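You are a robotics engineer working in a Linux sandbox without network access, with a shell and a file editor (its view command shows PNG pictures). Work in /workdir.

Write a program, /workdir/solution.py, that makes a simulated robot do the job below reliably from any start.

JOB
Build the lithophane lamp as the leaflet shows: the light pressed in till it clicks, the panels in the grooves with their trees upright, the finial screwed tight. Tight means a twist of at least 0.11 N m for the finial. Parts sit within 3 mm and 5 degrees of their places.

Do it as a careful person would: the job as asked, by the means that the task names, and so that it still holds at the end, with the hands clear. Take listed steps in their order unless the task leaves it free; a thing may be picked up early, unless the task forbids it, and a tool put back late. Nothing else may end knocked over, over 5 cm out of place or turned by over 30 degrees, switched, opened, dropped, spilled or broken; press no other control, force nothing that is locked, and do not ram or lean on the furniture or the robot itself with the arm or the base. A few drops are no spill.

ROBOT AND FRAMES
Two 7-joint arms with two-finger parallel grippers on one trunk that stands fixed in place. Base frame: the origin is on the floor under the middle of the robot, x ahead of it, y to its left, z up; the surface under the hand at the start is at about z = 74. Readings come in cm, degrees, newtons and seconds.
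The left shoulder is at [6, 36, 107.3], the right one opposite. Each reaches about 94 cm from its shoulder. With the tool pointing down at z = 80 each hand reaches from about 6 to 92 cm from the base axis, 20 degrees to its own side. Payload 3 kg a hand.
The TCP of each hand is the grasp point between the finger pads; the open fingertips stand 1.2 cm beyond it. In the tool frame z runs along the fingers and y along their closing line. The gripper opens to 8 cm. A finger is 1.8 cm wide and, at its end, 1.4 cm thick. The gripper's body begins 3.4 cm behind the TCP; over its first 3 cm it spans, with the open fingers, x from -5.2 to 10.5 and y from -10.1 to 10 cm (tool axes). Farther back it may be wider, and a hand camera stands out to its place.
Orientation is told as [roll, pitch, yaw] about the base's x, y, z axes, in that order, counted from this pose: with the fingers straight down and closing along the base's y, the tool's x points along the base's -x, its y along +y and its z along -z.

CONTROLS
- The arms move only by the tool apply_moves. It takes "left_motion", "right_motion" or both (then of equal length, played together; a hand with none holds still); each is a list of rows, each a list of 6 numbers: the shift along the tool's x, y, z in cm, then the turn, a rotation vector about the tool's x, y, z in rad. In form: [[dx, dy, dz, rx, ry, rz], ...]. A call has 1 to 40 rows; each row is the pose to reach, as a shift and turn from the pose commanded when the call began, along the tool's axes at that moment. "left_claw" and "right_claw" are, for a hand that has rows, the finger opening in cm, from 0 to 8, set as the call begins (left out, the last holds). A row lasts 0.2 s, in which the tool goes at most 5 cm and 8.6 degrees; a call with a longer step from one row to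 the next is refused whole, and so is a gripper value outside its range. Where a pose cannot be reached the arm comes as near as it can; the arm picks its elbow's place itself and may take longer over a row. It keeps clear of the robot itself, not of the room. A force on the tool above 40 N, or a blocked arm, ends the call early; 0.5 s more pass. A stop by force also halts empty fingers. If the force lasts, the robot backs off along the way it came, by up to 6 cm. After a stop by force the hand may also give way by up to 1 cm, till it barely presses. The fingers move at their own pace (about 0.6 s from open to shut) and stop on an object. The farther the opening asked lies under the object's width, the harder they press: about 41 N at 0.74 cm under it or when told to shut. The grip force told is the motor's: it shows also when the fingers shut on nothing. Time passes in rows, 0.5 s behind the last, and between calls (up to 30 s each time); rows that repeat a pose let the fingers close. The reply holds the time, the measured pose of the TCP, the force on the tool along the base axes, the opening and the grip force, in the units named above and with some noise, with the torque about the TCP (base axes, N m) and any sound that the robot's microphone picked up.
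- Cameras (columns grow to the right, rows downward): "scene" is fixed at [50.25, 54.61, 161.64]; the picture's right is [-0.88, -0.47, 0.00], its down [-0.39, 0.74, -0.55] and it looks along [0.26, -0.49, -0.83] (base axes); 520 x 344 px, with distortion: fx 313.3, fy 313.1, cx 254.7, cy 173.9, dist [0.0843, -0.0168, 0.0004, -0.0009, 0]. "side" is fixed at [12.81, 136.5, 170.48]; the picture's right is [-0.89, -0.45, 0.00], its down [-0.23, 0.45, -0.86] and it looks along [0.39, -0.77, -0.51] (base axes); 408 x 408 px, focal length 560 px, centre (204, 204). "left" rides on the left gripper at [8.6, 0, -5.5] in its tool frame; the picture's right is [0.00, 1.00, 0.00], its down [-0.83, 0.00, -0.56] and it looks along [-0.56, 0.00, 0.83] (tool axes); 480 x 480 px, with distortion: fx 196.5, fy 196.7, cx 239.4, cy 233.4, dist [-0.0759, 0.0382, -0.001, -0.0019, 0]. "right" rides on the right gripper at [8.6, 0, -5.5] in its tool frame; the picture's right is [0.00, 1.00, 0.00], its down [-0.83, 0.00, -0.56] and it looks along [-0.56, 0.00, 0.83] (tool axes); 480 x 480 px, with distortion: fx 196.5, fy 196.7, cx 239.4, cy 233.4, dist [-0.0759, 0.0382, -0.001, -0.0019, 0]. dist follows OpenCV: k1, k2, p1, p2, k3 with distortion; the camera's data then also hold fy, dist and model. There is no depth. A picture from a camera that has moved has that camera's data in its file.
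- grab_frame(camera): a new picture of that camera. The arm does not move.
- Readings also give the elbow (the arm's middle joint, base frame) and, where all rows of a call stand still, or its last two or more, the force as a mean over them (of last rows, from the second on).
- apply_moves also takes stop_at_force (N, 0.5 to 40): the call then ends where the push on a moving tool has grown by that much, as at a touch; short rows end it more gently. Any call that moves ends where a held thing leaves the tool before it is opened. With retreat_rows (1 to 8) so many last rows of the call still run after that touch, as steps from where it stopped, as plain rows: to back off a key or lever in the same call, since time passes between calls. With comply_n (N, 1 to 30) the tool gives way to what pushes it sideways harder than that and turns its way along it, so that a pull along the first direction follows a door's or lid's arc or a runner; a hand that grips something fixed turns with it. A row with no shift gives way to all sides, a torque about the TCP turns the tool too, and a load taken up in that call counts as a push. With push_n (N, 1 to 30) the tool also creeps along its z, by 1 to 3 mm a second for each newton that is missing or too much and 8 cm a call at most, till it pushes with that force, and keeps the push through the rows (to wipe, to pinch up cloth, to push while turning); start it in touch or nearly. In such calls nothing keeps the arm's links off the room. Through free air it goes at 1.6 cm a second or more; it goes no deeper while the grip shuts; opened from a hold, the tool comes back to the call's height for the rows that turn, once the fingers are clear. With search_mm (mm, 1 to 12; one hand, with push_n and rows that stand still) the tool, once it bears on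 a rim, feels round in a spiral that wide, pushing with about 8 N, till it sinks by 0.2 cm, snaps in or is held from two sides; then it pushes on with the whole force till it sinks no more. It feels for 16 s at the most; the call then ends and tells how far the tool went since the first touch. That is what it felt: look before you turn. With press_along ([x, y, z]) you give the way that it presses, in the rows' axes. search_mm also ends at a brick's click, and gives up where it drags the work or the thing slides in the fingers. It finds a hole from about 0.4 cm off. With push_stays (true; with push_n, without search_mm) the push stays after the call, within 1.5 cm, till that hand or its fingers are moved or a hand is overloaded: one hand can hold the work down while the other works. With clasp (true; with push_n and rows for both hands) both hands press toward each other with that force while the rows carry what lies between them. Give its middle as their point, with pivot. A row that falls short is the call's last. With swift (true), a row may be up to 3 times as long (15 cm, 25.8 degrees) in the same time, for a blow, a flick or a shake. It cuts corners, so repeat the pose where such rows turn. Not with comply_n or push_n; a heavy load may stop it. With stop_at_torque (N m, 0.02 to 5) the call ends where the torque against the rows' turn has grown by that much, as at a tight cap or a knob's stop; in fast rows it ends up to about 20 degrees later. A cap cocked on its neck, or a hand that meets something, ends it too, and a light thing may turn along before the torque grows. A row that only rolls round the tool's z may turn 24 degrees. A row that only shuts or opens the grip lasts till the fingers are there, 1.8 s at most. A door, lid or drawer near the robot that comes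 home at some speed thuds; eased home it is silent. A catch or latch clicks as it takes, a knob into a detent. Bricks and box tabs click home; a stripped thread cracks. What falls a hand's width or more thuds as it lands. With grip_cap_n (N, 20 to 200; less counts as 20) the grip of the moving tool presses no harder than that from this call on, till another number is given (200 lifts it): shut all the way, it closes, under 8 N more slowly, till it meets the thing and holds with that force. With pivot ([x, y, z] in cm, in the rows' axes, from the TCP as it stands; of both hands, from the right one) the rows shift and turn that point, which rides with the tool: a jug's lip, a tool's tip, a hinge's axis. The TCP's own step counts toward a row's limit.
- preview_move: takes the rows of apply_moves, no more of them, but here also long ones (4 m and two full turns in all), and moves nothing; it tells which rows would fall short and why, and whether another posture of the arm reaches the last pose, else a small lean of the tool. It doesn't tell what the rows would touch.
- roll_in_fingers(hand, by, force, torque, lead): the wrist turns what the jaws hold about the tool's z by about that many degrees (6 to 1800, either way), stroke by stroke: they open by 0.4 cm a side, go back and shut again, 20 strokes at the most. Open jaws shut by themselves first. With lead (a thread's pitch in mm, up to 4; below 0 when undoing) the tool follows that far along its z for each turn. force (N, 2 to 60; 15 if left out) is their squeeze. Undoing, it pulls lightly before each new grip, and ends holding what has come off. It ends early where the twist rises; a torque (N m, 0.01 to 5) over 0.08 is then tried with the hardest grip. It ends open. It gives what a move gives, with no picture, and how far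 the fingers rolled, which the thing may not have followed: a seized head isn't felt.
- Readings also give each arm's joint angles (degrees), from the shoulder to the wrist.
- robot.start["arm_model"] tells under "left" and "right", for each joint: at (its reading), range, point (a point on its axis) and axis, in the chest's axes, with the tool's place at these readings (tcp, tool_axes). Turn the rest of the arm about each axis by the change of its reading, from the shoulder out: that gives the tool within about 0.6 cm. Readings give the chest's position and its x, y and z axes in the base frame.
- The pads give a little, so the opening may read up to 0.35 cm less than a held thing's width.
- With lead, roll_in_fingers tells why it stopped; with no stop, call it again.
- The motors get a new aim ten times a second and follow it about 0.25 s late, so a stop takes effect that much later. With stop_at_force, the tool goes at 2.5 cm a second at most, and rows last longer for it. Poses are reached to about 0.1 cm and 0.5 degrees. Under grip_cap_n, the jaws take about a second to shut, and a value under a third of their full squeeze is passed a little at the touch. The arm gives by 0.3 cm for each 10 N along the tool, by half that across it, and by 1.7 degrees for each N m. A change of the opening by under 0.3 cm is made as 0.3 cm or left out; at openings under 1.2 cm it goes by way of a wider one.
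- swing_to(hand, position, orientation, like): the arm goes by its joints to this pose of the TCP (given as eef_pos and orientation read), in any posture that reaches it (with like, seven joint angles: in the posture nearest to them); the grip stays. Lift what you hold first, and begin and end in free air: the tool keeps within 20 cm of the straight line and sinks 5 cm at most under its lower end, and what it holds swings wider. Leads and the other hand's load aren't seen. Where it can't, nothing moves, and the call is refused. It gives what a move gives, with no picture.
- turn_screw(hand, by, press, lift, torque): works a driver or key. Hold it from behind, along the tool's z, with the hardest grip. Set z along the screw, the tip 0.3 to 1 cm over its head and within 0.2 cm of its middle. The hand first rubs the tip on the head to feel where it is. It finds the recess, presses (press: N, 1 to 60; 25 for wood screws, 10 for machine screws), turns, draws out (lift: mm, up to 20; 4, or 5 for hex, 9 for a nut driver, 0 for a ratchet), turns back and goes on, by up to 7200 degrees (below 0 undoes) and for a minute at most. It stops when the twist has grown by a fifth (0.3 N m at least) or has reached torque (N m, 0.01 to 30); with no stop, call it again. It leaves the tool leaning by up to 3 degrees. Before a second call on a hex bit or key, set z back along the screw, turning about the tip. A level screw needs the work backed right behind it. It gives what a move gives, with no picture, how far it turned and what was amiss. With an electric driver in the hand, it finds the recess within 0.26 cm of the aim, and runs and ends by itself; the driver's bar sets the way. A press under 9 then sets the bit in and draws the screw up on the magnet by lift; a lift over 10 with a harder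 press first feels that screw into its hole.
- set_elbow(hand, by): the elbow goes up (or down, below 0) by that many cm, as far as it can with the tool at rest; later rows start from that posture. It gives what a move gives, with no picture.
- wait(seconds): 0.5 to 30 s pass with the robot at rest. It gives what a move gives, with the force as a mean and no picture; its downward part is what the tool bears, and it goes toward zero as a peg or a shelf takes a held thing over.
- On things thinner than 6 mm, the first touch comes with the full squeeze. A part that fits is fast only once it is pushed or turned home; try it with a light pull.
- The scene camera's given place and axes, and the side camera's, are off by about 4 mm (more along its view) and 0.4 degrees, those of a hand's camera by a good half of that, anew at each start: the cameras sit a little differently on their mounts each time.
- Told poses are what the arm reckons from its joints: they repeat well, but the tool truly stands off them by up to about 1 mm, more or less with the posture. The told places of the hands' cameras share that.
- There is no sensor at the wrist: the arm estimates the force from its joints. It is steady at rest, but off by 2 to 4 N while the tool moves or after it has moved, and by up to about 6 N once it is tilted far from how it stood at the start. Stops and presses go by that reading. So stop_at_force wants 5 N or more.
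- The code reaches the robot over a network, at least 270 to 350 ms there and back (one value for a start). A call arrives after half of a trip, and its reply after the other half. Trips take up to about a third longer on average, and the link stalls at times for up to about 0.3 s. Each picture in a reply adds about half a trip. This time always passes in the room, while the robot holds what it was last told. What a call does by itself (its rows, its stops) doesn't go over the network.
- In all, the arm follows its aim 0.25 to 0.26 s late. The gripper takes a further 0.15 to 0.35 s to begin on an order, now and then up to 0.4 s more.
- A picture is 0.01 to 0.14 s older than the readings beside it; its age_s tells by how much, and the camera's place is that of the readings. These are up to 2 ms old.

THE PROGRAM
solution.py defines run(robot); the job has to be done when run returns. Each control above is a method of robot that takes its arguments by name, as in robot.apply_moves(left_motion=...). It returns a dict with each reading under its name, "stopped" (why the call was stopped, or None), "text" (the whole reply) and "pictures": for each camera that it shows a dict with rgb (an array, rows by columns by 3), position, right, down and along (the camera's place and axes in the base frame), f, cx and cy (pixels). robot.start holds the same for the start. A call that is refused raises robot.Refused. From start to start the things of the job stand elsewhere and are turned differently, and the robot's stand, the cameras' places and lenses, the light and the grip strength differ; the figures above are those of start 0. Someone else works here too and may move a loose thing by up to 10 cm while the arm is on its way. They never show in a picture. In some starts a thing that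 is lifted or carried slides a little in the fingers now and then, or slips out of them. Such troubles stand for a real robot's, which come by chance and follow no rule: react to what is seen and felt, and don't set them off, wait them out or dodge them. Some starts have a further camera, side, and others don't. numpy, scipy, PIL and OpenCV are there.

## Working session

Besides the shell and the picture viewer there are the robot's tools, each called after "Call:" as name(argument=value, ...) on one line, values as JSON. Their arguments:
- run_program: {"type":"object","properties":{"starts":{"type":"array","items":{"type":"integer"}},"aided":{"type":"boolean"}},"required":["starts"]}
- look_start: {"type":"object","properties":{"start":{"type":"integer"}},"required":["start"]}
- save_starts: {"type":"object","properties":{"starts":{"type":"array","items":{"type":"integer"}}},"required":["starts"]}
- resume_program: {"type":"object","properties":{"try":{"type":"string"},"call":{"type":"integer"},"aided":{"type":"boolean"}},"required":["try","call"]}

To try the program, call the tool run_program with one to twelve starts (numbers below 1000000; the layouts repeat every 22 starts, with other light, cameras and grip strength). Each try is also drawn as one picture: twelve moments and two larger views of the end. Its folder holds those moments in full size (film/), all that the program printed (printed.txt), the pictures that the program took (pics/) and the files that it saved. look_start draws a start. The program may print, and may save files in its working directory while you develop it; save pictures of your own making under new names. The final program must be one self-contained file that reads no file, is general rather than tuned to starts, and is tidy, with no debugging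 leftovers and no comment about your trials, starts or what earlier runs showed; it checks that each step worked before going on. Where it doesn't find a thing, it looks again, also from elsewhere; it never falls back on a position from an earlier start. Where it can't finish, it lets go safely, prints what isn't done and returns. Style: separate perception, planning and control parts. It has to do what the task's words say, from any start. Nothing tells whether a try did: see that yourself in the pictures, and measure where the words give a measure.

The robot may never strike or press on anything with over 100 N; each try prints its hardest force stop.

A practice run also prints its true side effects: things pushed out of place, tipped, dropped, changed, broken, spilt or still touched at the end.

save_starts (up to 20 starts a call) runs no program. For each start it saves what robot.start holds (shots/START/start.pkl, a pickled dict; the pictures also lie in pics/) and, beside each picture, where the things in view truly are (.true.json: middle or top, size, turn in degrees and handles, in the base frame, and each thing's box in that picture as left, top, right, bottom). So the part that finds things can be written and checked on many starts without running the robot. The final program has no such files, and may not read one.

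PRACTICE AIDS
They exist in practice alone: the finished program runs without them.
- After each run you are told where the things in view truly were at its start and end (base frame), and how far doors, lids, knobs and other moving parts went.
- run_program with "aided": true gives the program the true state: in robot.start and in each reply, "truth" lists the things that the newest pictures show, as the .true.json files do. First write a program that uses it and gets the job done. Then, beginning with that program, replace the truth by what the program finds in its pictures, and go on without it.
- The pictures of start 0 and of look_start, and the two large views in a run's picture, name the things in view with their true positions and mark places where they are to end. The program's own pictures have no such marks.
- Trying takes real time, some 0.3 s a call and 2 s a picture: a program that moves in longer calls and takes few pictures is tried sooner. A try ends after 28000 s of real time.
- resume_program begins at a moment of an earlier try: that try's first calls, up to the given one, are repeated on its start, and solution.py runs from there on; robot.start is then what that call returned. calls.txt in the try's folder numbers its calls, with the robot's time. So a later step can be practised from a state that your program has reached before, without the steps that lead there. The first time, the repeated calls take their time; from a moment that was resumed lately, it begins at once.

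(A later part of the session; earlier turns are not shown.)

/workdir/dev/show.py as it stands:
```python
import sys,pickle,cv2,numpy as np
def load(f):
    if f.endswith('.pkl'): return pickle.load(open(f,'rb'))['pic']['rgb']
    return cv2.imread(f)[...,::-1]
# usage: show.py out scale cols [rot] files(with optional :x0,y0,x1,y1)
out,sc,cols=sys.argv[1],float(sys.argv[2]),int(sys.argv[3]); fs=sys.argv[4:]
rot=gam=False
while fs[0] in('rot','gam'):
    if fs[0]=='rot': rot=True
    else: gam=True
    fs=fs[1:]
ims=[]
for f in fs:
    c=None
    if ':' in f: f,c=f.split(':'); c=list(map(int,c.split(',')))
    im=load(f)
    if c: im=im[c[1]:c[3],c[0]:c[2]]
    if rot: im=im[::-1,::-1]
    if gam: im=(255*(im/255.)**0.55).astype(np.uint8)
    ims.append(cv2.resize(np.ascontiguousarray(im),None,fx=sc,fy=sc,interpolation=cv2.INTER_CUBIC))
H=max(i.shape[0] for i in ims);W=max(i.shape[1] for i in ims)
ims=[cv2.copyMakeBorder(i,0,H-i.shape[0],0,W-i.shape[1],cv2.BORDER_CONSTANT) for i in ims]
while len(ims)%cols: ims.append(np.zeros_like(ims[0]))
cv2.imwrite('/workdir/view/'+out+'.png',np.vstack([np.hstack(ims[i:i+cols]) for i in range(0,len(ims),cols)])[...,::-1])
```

```bash
cd /workdir && cat dev/explib.py && grep -H -i -E "MOVED|LOST|left the tool" runs/013_start*/printed.txt | cut -c1-250 | head -30
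```

```text
import numpy as np, cv2, pickle
from scipy.spatial.transform import Rotation as Rot
R0=np.diag([-1.,1,-1])
def ori(r=0,p=0,y=0): return Rot.from_euler('xyz',[r,p,y],degrees=True).as_matrix()@R0
CAM_T=np.array([8.6,0,-5.5]); CAM_ALONG=np.array([-0.5623,0,0.8269])
class Arm:
    def __init__(s,robot,h,st): s.r=robot; s.h=h; s.st=st; s.cp=s.p; s.cR=s.R
    @property
    def last(s): return s.st['last']
    @property
    def p(s): return np.array(s.last[s.h+'_eef_pos'])
    @property
    def R(s): return ori(*s.last[s.h+'_orientation'])
    def rows(s,p,R,step=4,turn=7,hold=1):
        d=s.cR.T@(np.array(p,float)-s.cp); rv=Rot.from_matrix(s.cR.T@R).as_rotvec()
        n=int(max(1,np.ceil(np.linalg.norm(d)/step),np.ceil(np.degrees(np.linalg.norm(rv))/turn)))
        rows=[list(map(float,np.r_[d,rv]*(k+1)/n)) for k in range(n)]
        return rows+[rows[-1]]*hold
    def send(s,rows,claw=None,**kw):
        a={s.h+'_motion':rows}
        if claw is not None: a[s.h+'_claw']=claw
        o=s.r.apply_moves(**a,**kw); s.st['last']=o
        s.cp=s.cp+s.cR@np.array(rows[-1][:3]); s.cR=s.cR@Rot.from_rotvec(rows[-1][3:]).as_matrix()
        if o['stopped'] or np.linalg.norm(s.cp-s.p)>0.25: s.cp=s.p; s.cR=s.R
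        return o
    def go(s,p,R=None,claw=None,step=4,turn=7,hold=1,**kw):
        R=s.R if R is None else R
        o=s.send(s.rows(p,R,step,turn,hold)[:40],claw,**kw)
        print(s.h,'go',np.round(p,2),'->',s.p,o[s.h+'_orientation'],'F',o[s.h+'_force'],'gap',o[s.h+'_finger_gap'],o[s.h+'_finger_force'],'q4',o[s.h+'_joint angles'][3],(o['stopped'] or '')[:70],o.get('heard',''))
        return o
    def grip(s,c,n=6,**kw):
        o=s.send([[0]*6]*n,c,**kw); print('grip',c,o[s.h+'_finger_gap'],o[s.h+'_finger_force'],o[s.h+'_force'],s.p); return o
    def view(s,target,dist,pitch=0,yaw=0,name=None):
        R=ori(0,pitch,yaw); c=np.array(target)-dist*(R@CAM_ALONG)
        s.go(c-R@CAM_T,R); return s.snap(name)
    def snap(s,name=None,cam=None):
        o=s.r.grab_frame(camera=cam or s.h)
        if name: pickle.dump({'pic':o['pictures'][cam or s.h],'truth':o.get('truth'),'read':{k:v for k,v in s.last.items() if k!='pictures'}},open(name+'.pkl','wb'))
        return o
def tool(yaw=0,tilt=0): return ori(0,-tilt,yaw)
def fine(A,p,R,n=2,**kw):
    for i in range(n): o=A.go(p,R,**kw)
    return o
def Z(z): return np.array([0,0,z])
def rz(a): return Rot.from_euler('z',a,degrees=True).as_matrix()
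def extra(o):
    print('   >>',[l for l in o['text'].split('\n') if not l.startswith(('left_','right_','chest','time_s','left joints','right joints'))], o.get('left_torque'), o.get('right_torque'))
def tr(o,names=None):
    for t in o['truth']:
        if names is None or t['name'] in names: print('   T',t['name'],t['centre'],t.get('yaw'),t.get('tilt'),t.get('foot_top_z'))
runs/013_start1/printed.txt:   right 118.2 [ 82.9 -25.   96. ] [ 82.89 -25.03  90.36] stopped in row 4 (right hand): the held thing left the tool; the commanded pose is now the measured one None False
runs/013_start1/printed.txt:LOST
runs/013_start10/printed.txt:   right 95.1 [ 74.6 -18.   96. ] [ 74.58 -18.    90.55] stopped in row 4 (right hand): the held thing left the tool; the commanded pose is now the measured one None False
runs/013_start10/printed.txt:LOST
runs/013_start5/printed.txt:   right 204.6 [77.2 -8.9 95. ] [77.14 -8.91 89.2 ] stopped in row 4 (right hand): the held thing left the tool; the commanded pose is now the measured one None False
runs/013_start5/printed.txt:LOST
```

```bash
cd /workdir && python dev/show.py a 1 3 shots/{1,2,3,4,5,6,7,8,9}/pics/000_scene.png && python dev/show.py b 0.8 4 rot shots/{1,2,3,4}/pics/000_{left,right}.png; ls shots/1/pics runs/013_start3; cat shots/1/pics/000_left.true.json | head -c 1500
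```

```text
runs/013_start3:
01_light_hover.pkl
02_light_held.pkl
03_puck_in.pkl
04_base.pkl
05_post_hover.pkl
06_post_held.pkl
07_post_spot.pkl
08_post_hover.pkl
09_post_held.pkl
10_post_spot.pkl
11_post_hover.pkl
12_post_held.pkl
13_post_spot.pkl
14_post_hover.pkl
15_post_held.pkl
16_post_spot.pkl
17_panel_hover.pkl
18_panel_held.pkl
19_panel_spot.pkl
20_panel_hover.pkl
21_panel_held.pkl
22_panel_spot.pkl
23_panel_hover.pkl
24_panel_held.pkl
25_panel_spot.pkl
26_panel_hover.pkl
27_panel_held.pkl
28_panel_spot.pkl
29_panels_in.pkl
30_roof_hover.pkl
31_roof_held.pkl
32_roof_spot.pkl
33_roof_on.pkl
34_finial_hover.pkl
35_finial_held.pkl
36_fin_spot.pkl
calls.txt
film
film.png
pics
printed.txt
solution.py

shots/1/pics:
000_left.json
000_left.png
000_left.true.json
000_right.json
000_right.png
000_right.true.json
000_scene.json
000_scene.png
000_scene.true.json
000_side.json
000_side.png
000_side.true.json
{"time_s": 0.0, "things": [{"name": "lamp base", "centre": [79.8, 11.3, 75.2], "size": [11.2, 11.2, 2.4], "yaw": -72.0, "tilt": 0, "foot_top_z": [74.0, 76.4], "box": [151, 252, 217, 302]}, {"name": "grooved post", "centre": [75.0, -16.4, 79.6], "size": [1.8, 1.8, 10.0], "yaw": -94.0, "tilt": 0, "foot_top_z": [74.6, 84.6], "box": [9, 261, 64, 302]}, {"name": "picture panel", "centre": [73.3, -5.8, 78.6], "size": [7.1, 0.3, 8.0], "yaw": -94.0, "tilt": 0, "foot_top_z": [74.6, 82.6], "box": [61, 258, 117, 285]}, {"name": "grooved post", "centre": [83.4, -17.0, 79.6], "size": [1.8, 1.8, 10.0], "yaw": -94.0, "tilt": 0, "foot_top_z": [74.6, 84.6], "box": [36, 287, 78, 326]}, {"name": "picture panel", "centre": [77.7, -6.1, 78.6], "size": [7.1, 0.3, 8.0], "yaw": -94.0, "tilt": 0, "foot_top_z": [74.6, 82.6], "box": [71, 274, 123, 300]}, {"name": "grooved post", "centre": [74.5,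 -24.4, 79.6], "size": [1.8, 1.8, 10.0], "yaw": -94.0, "tilt": 0, "foot_top_z": [74.6, 84.6], "box": [-31, 259, 26, 302]}, {"name": "picture panel", "centre": [82.1, -6.4, 78.6], "size": [7.1, 0.3, 8.0], "yaw": -94.0, "tilt": 0, "foot_top_z": [74.6, 82.6], "box": [80, 287, 128, 313]}, {"name": "grooved post", "centre": [82.9, -25.0, 79.6], "size": [1.8, 1.8, 10.0], "yaw": -94.0, "tilt": 0, "foot_top_z": [74.6, 84.6], "box": [-11, 287, 45, 327]}, {"name": "picture panel", "centre": [86.5, -6.7, 78.6], "size": [7.1, 0.3, 8.0], "yaw": -94.0, "tilt": 0, "foot_top_z": [74.6, 82.6], "box": [88, 300, 122, 324]}, {"name
```

View /workdir/view/a.png

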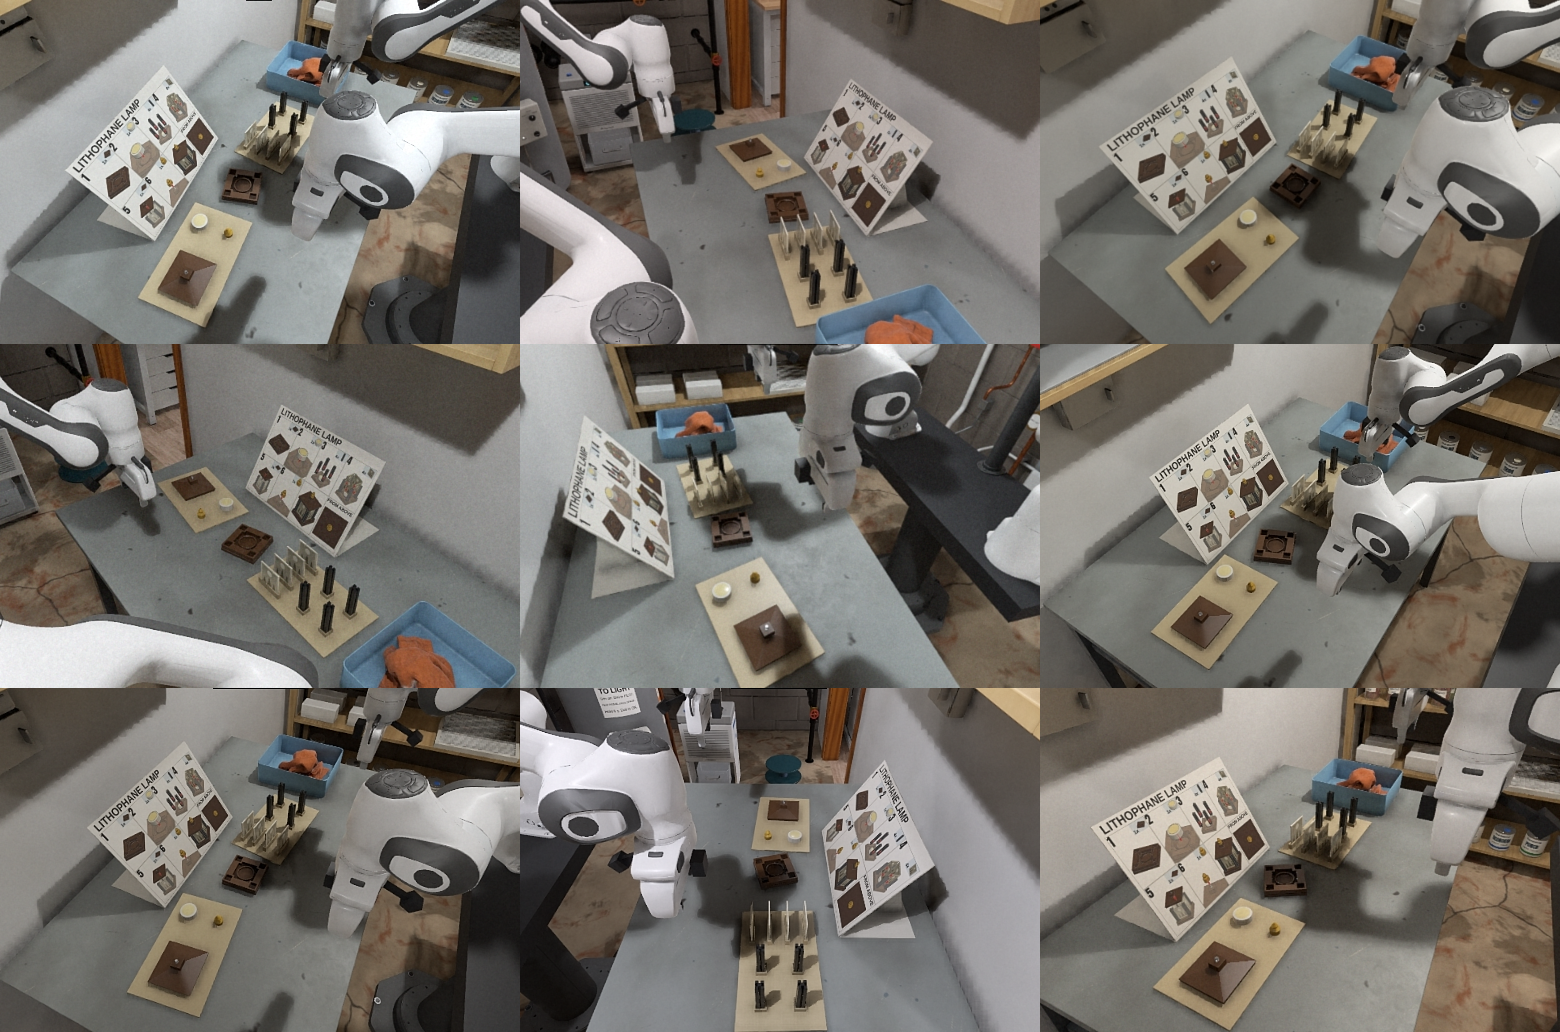

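View /workdir/view/b.png

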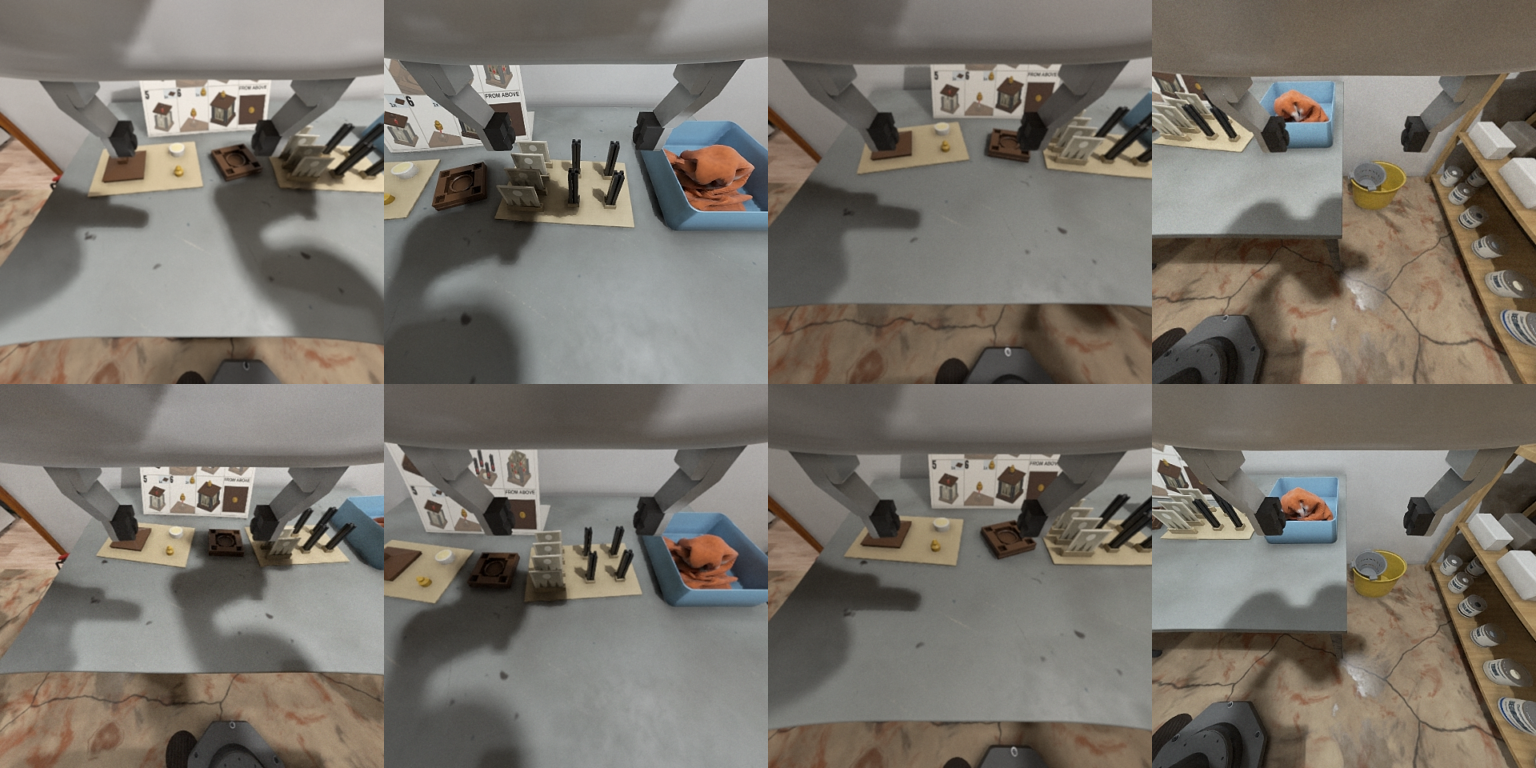

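```bash
cd /workdir && python dev/show.py a 0.8 4 rot runs/013_start3/{01,02,03,04,05,06,07,14,15,16,17,18}_*.pkl && python dev/show.py b 0.8 4 rot runs/013_start3/{19,21,22,26,27,29,30,31,32,33,35,36}_*.pkl
```

```text
(no output)
```

View /workdir/view/a.png

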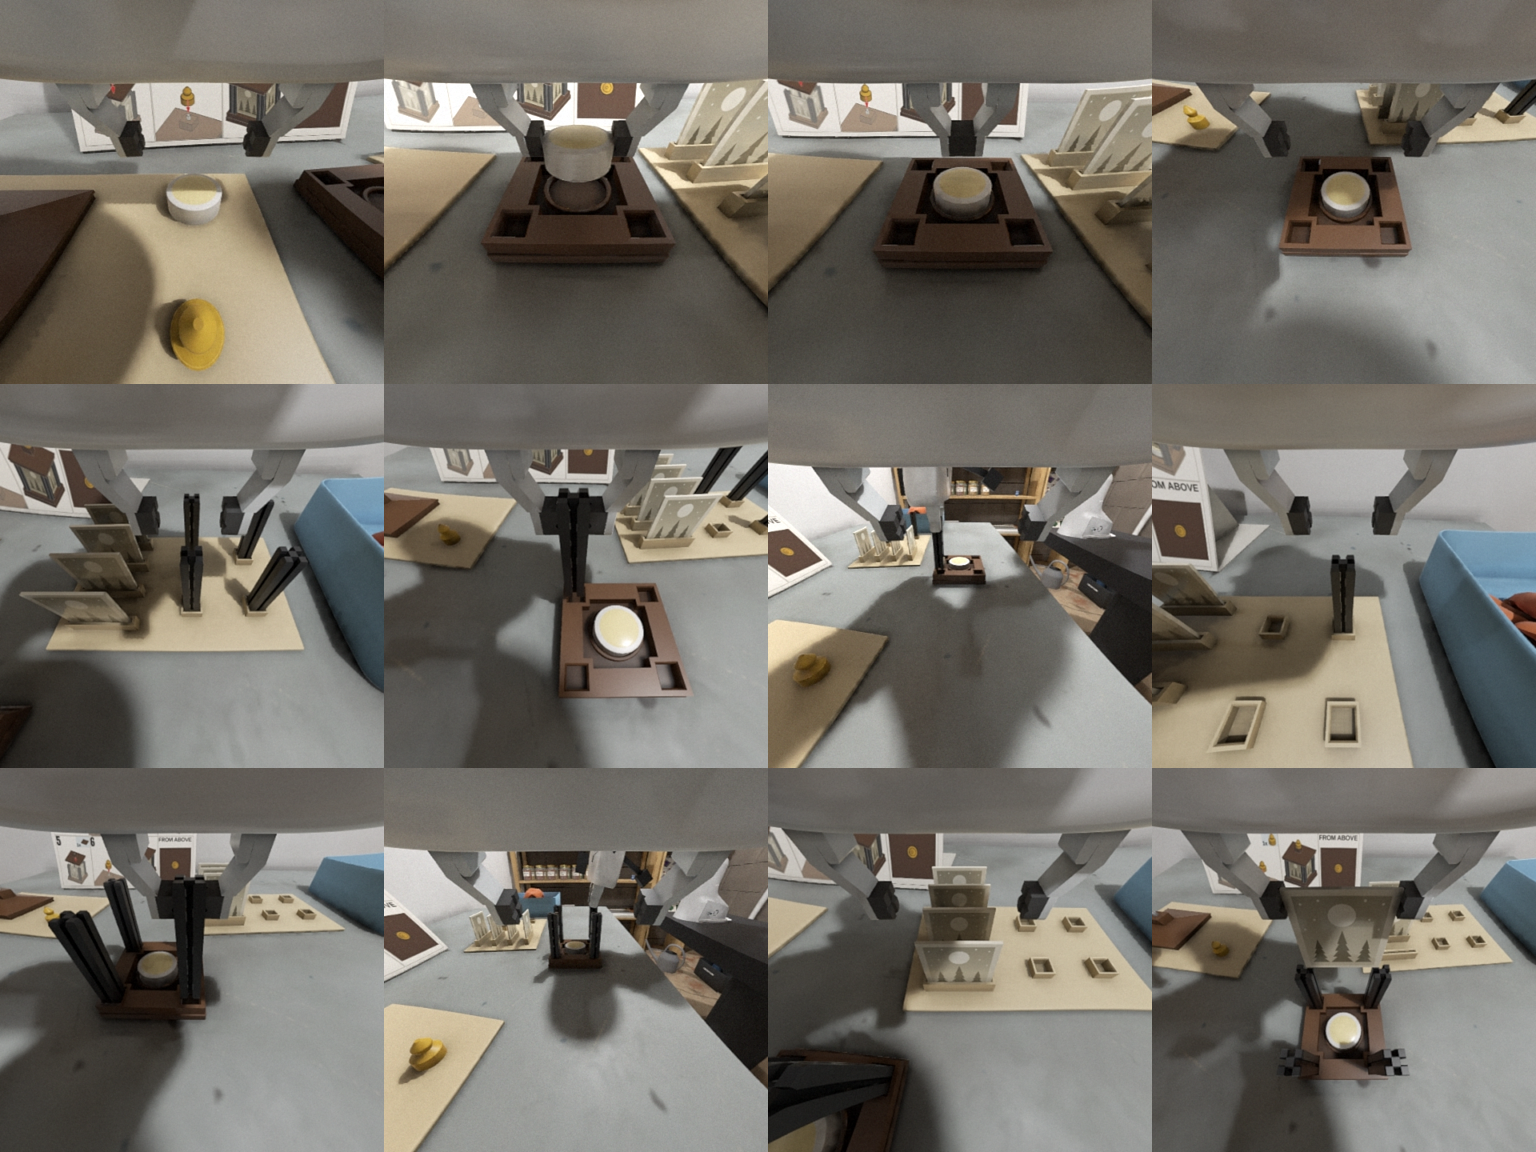

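View /workdir/view/b.png

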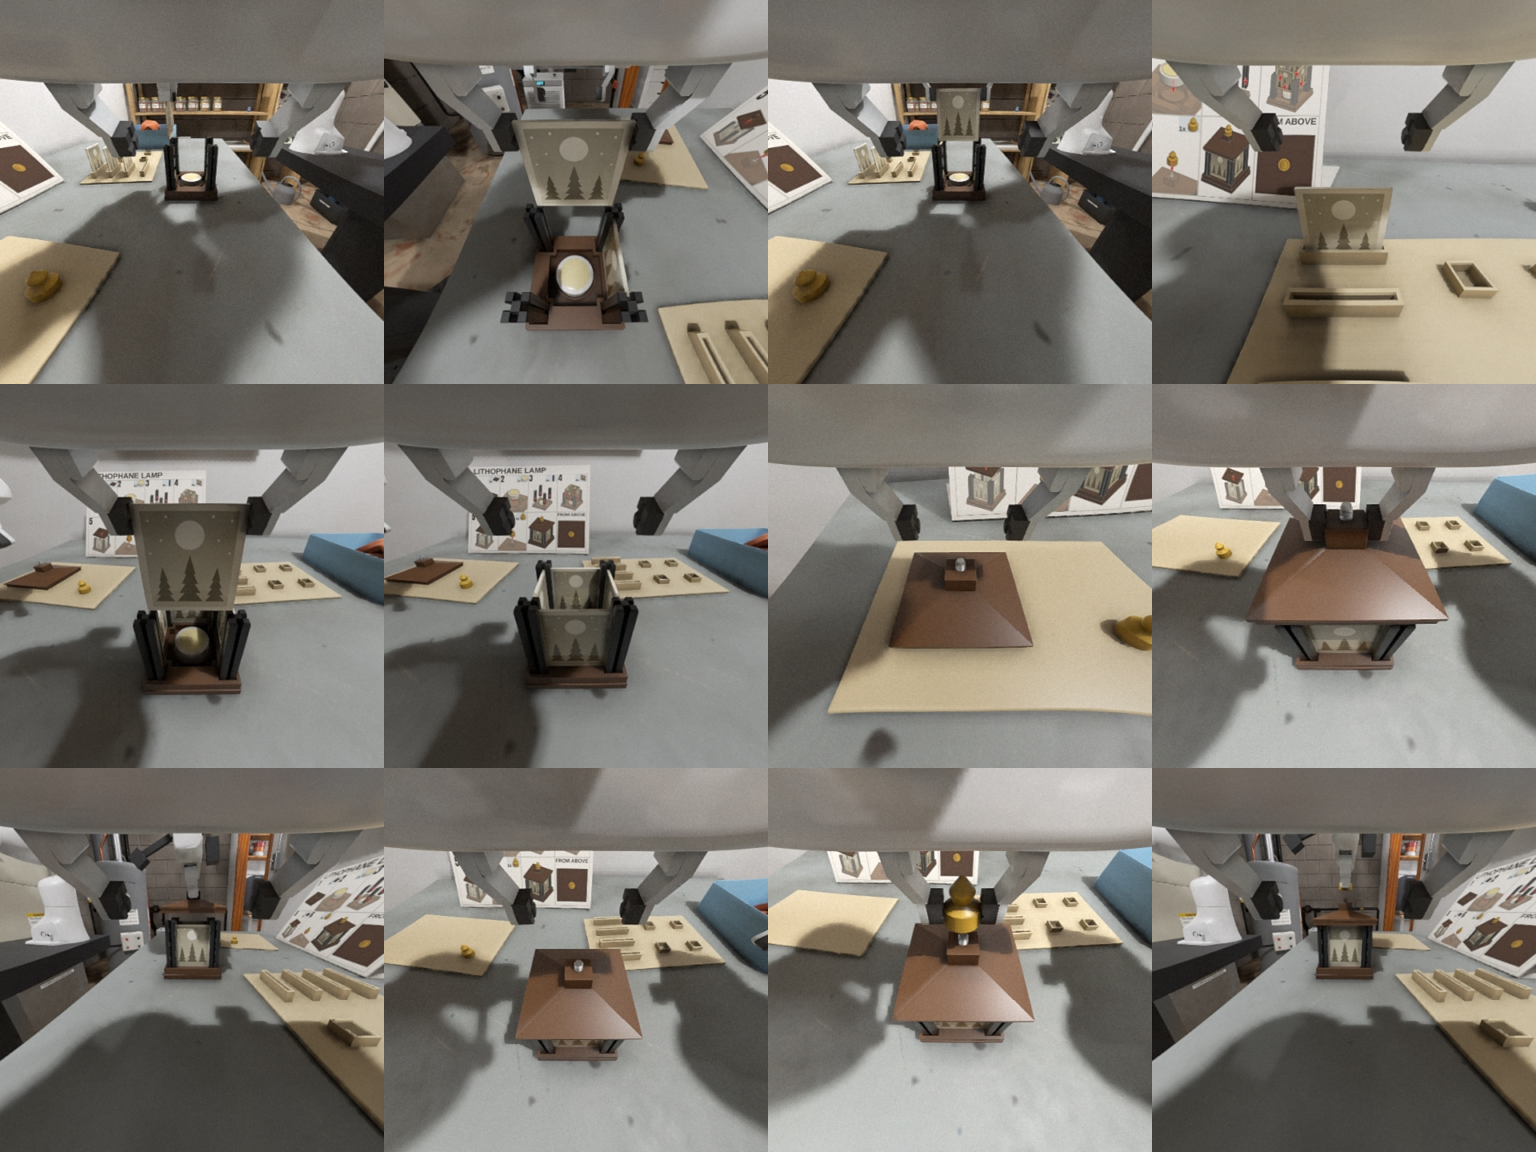

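```bash
cd /workdir && python dev/show.py a 3 2 rot gam runs/013_start3/02_light_held.pkl:110,130,370,340 runs/013_start3/30_roof_hover.pkl:110,120,370,330 runs/013_start3/31_roof_held.pkl:100,110,360,345 runs/013_start3/35_finial_held.pkl:110,120,370,355
```

```text
(no output)
```

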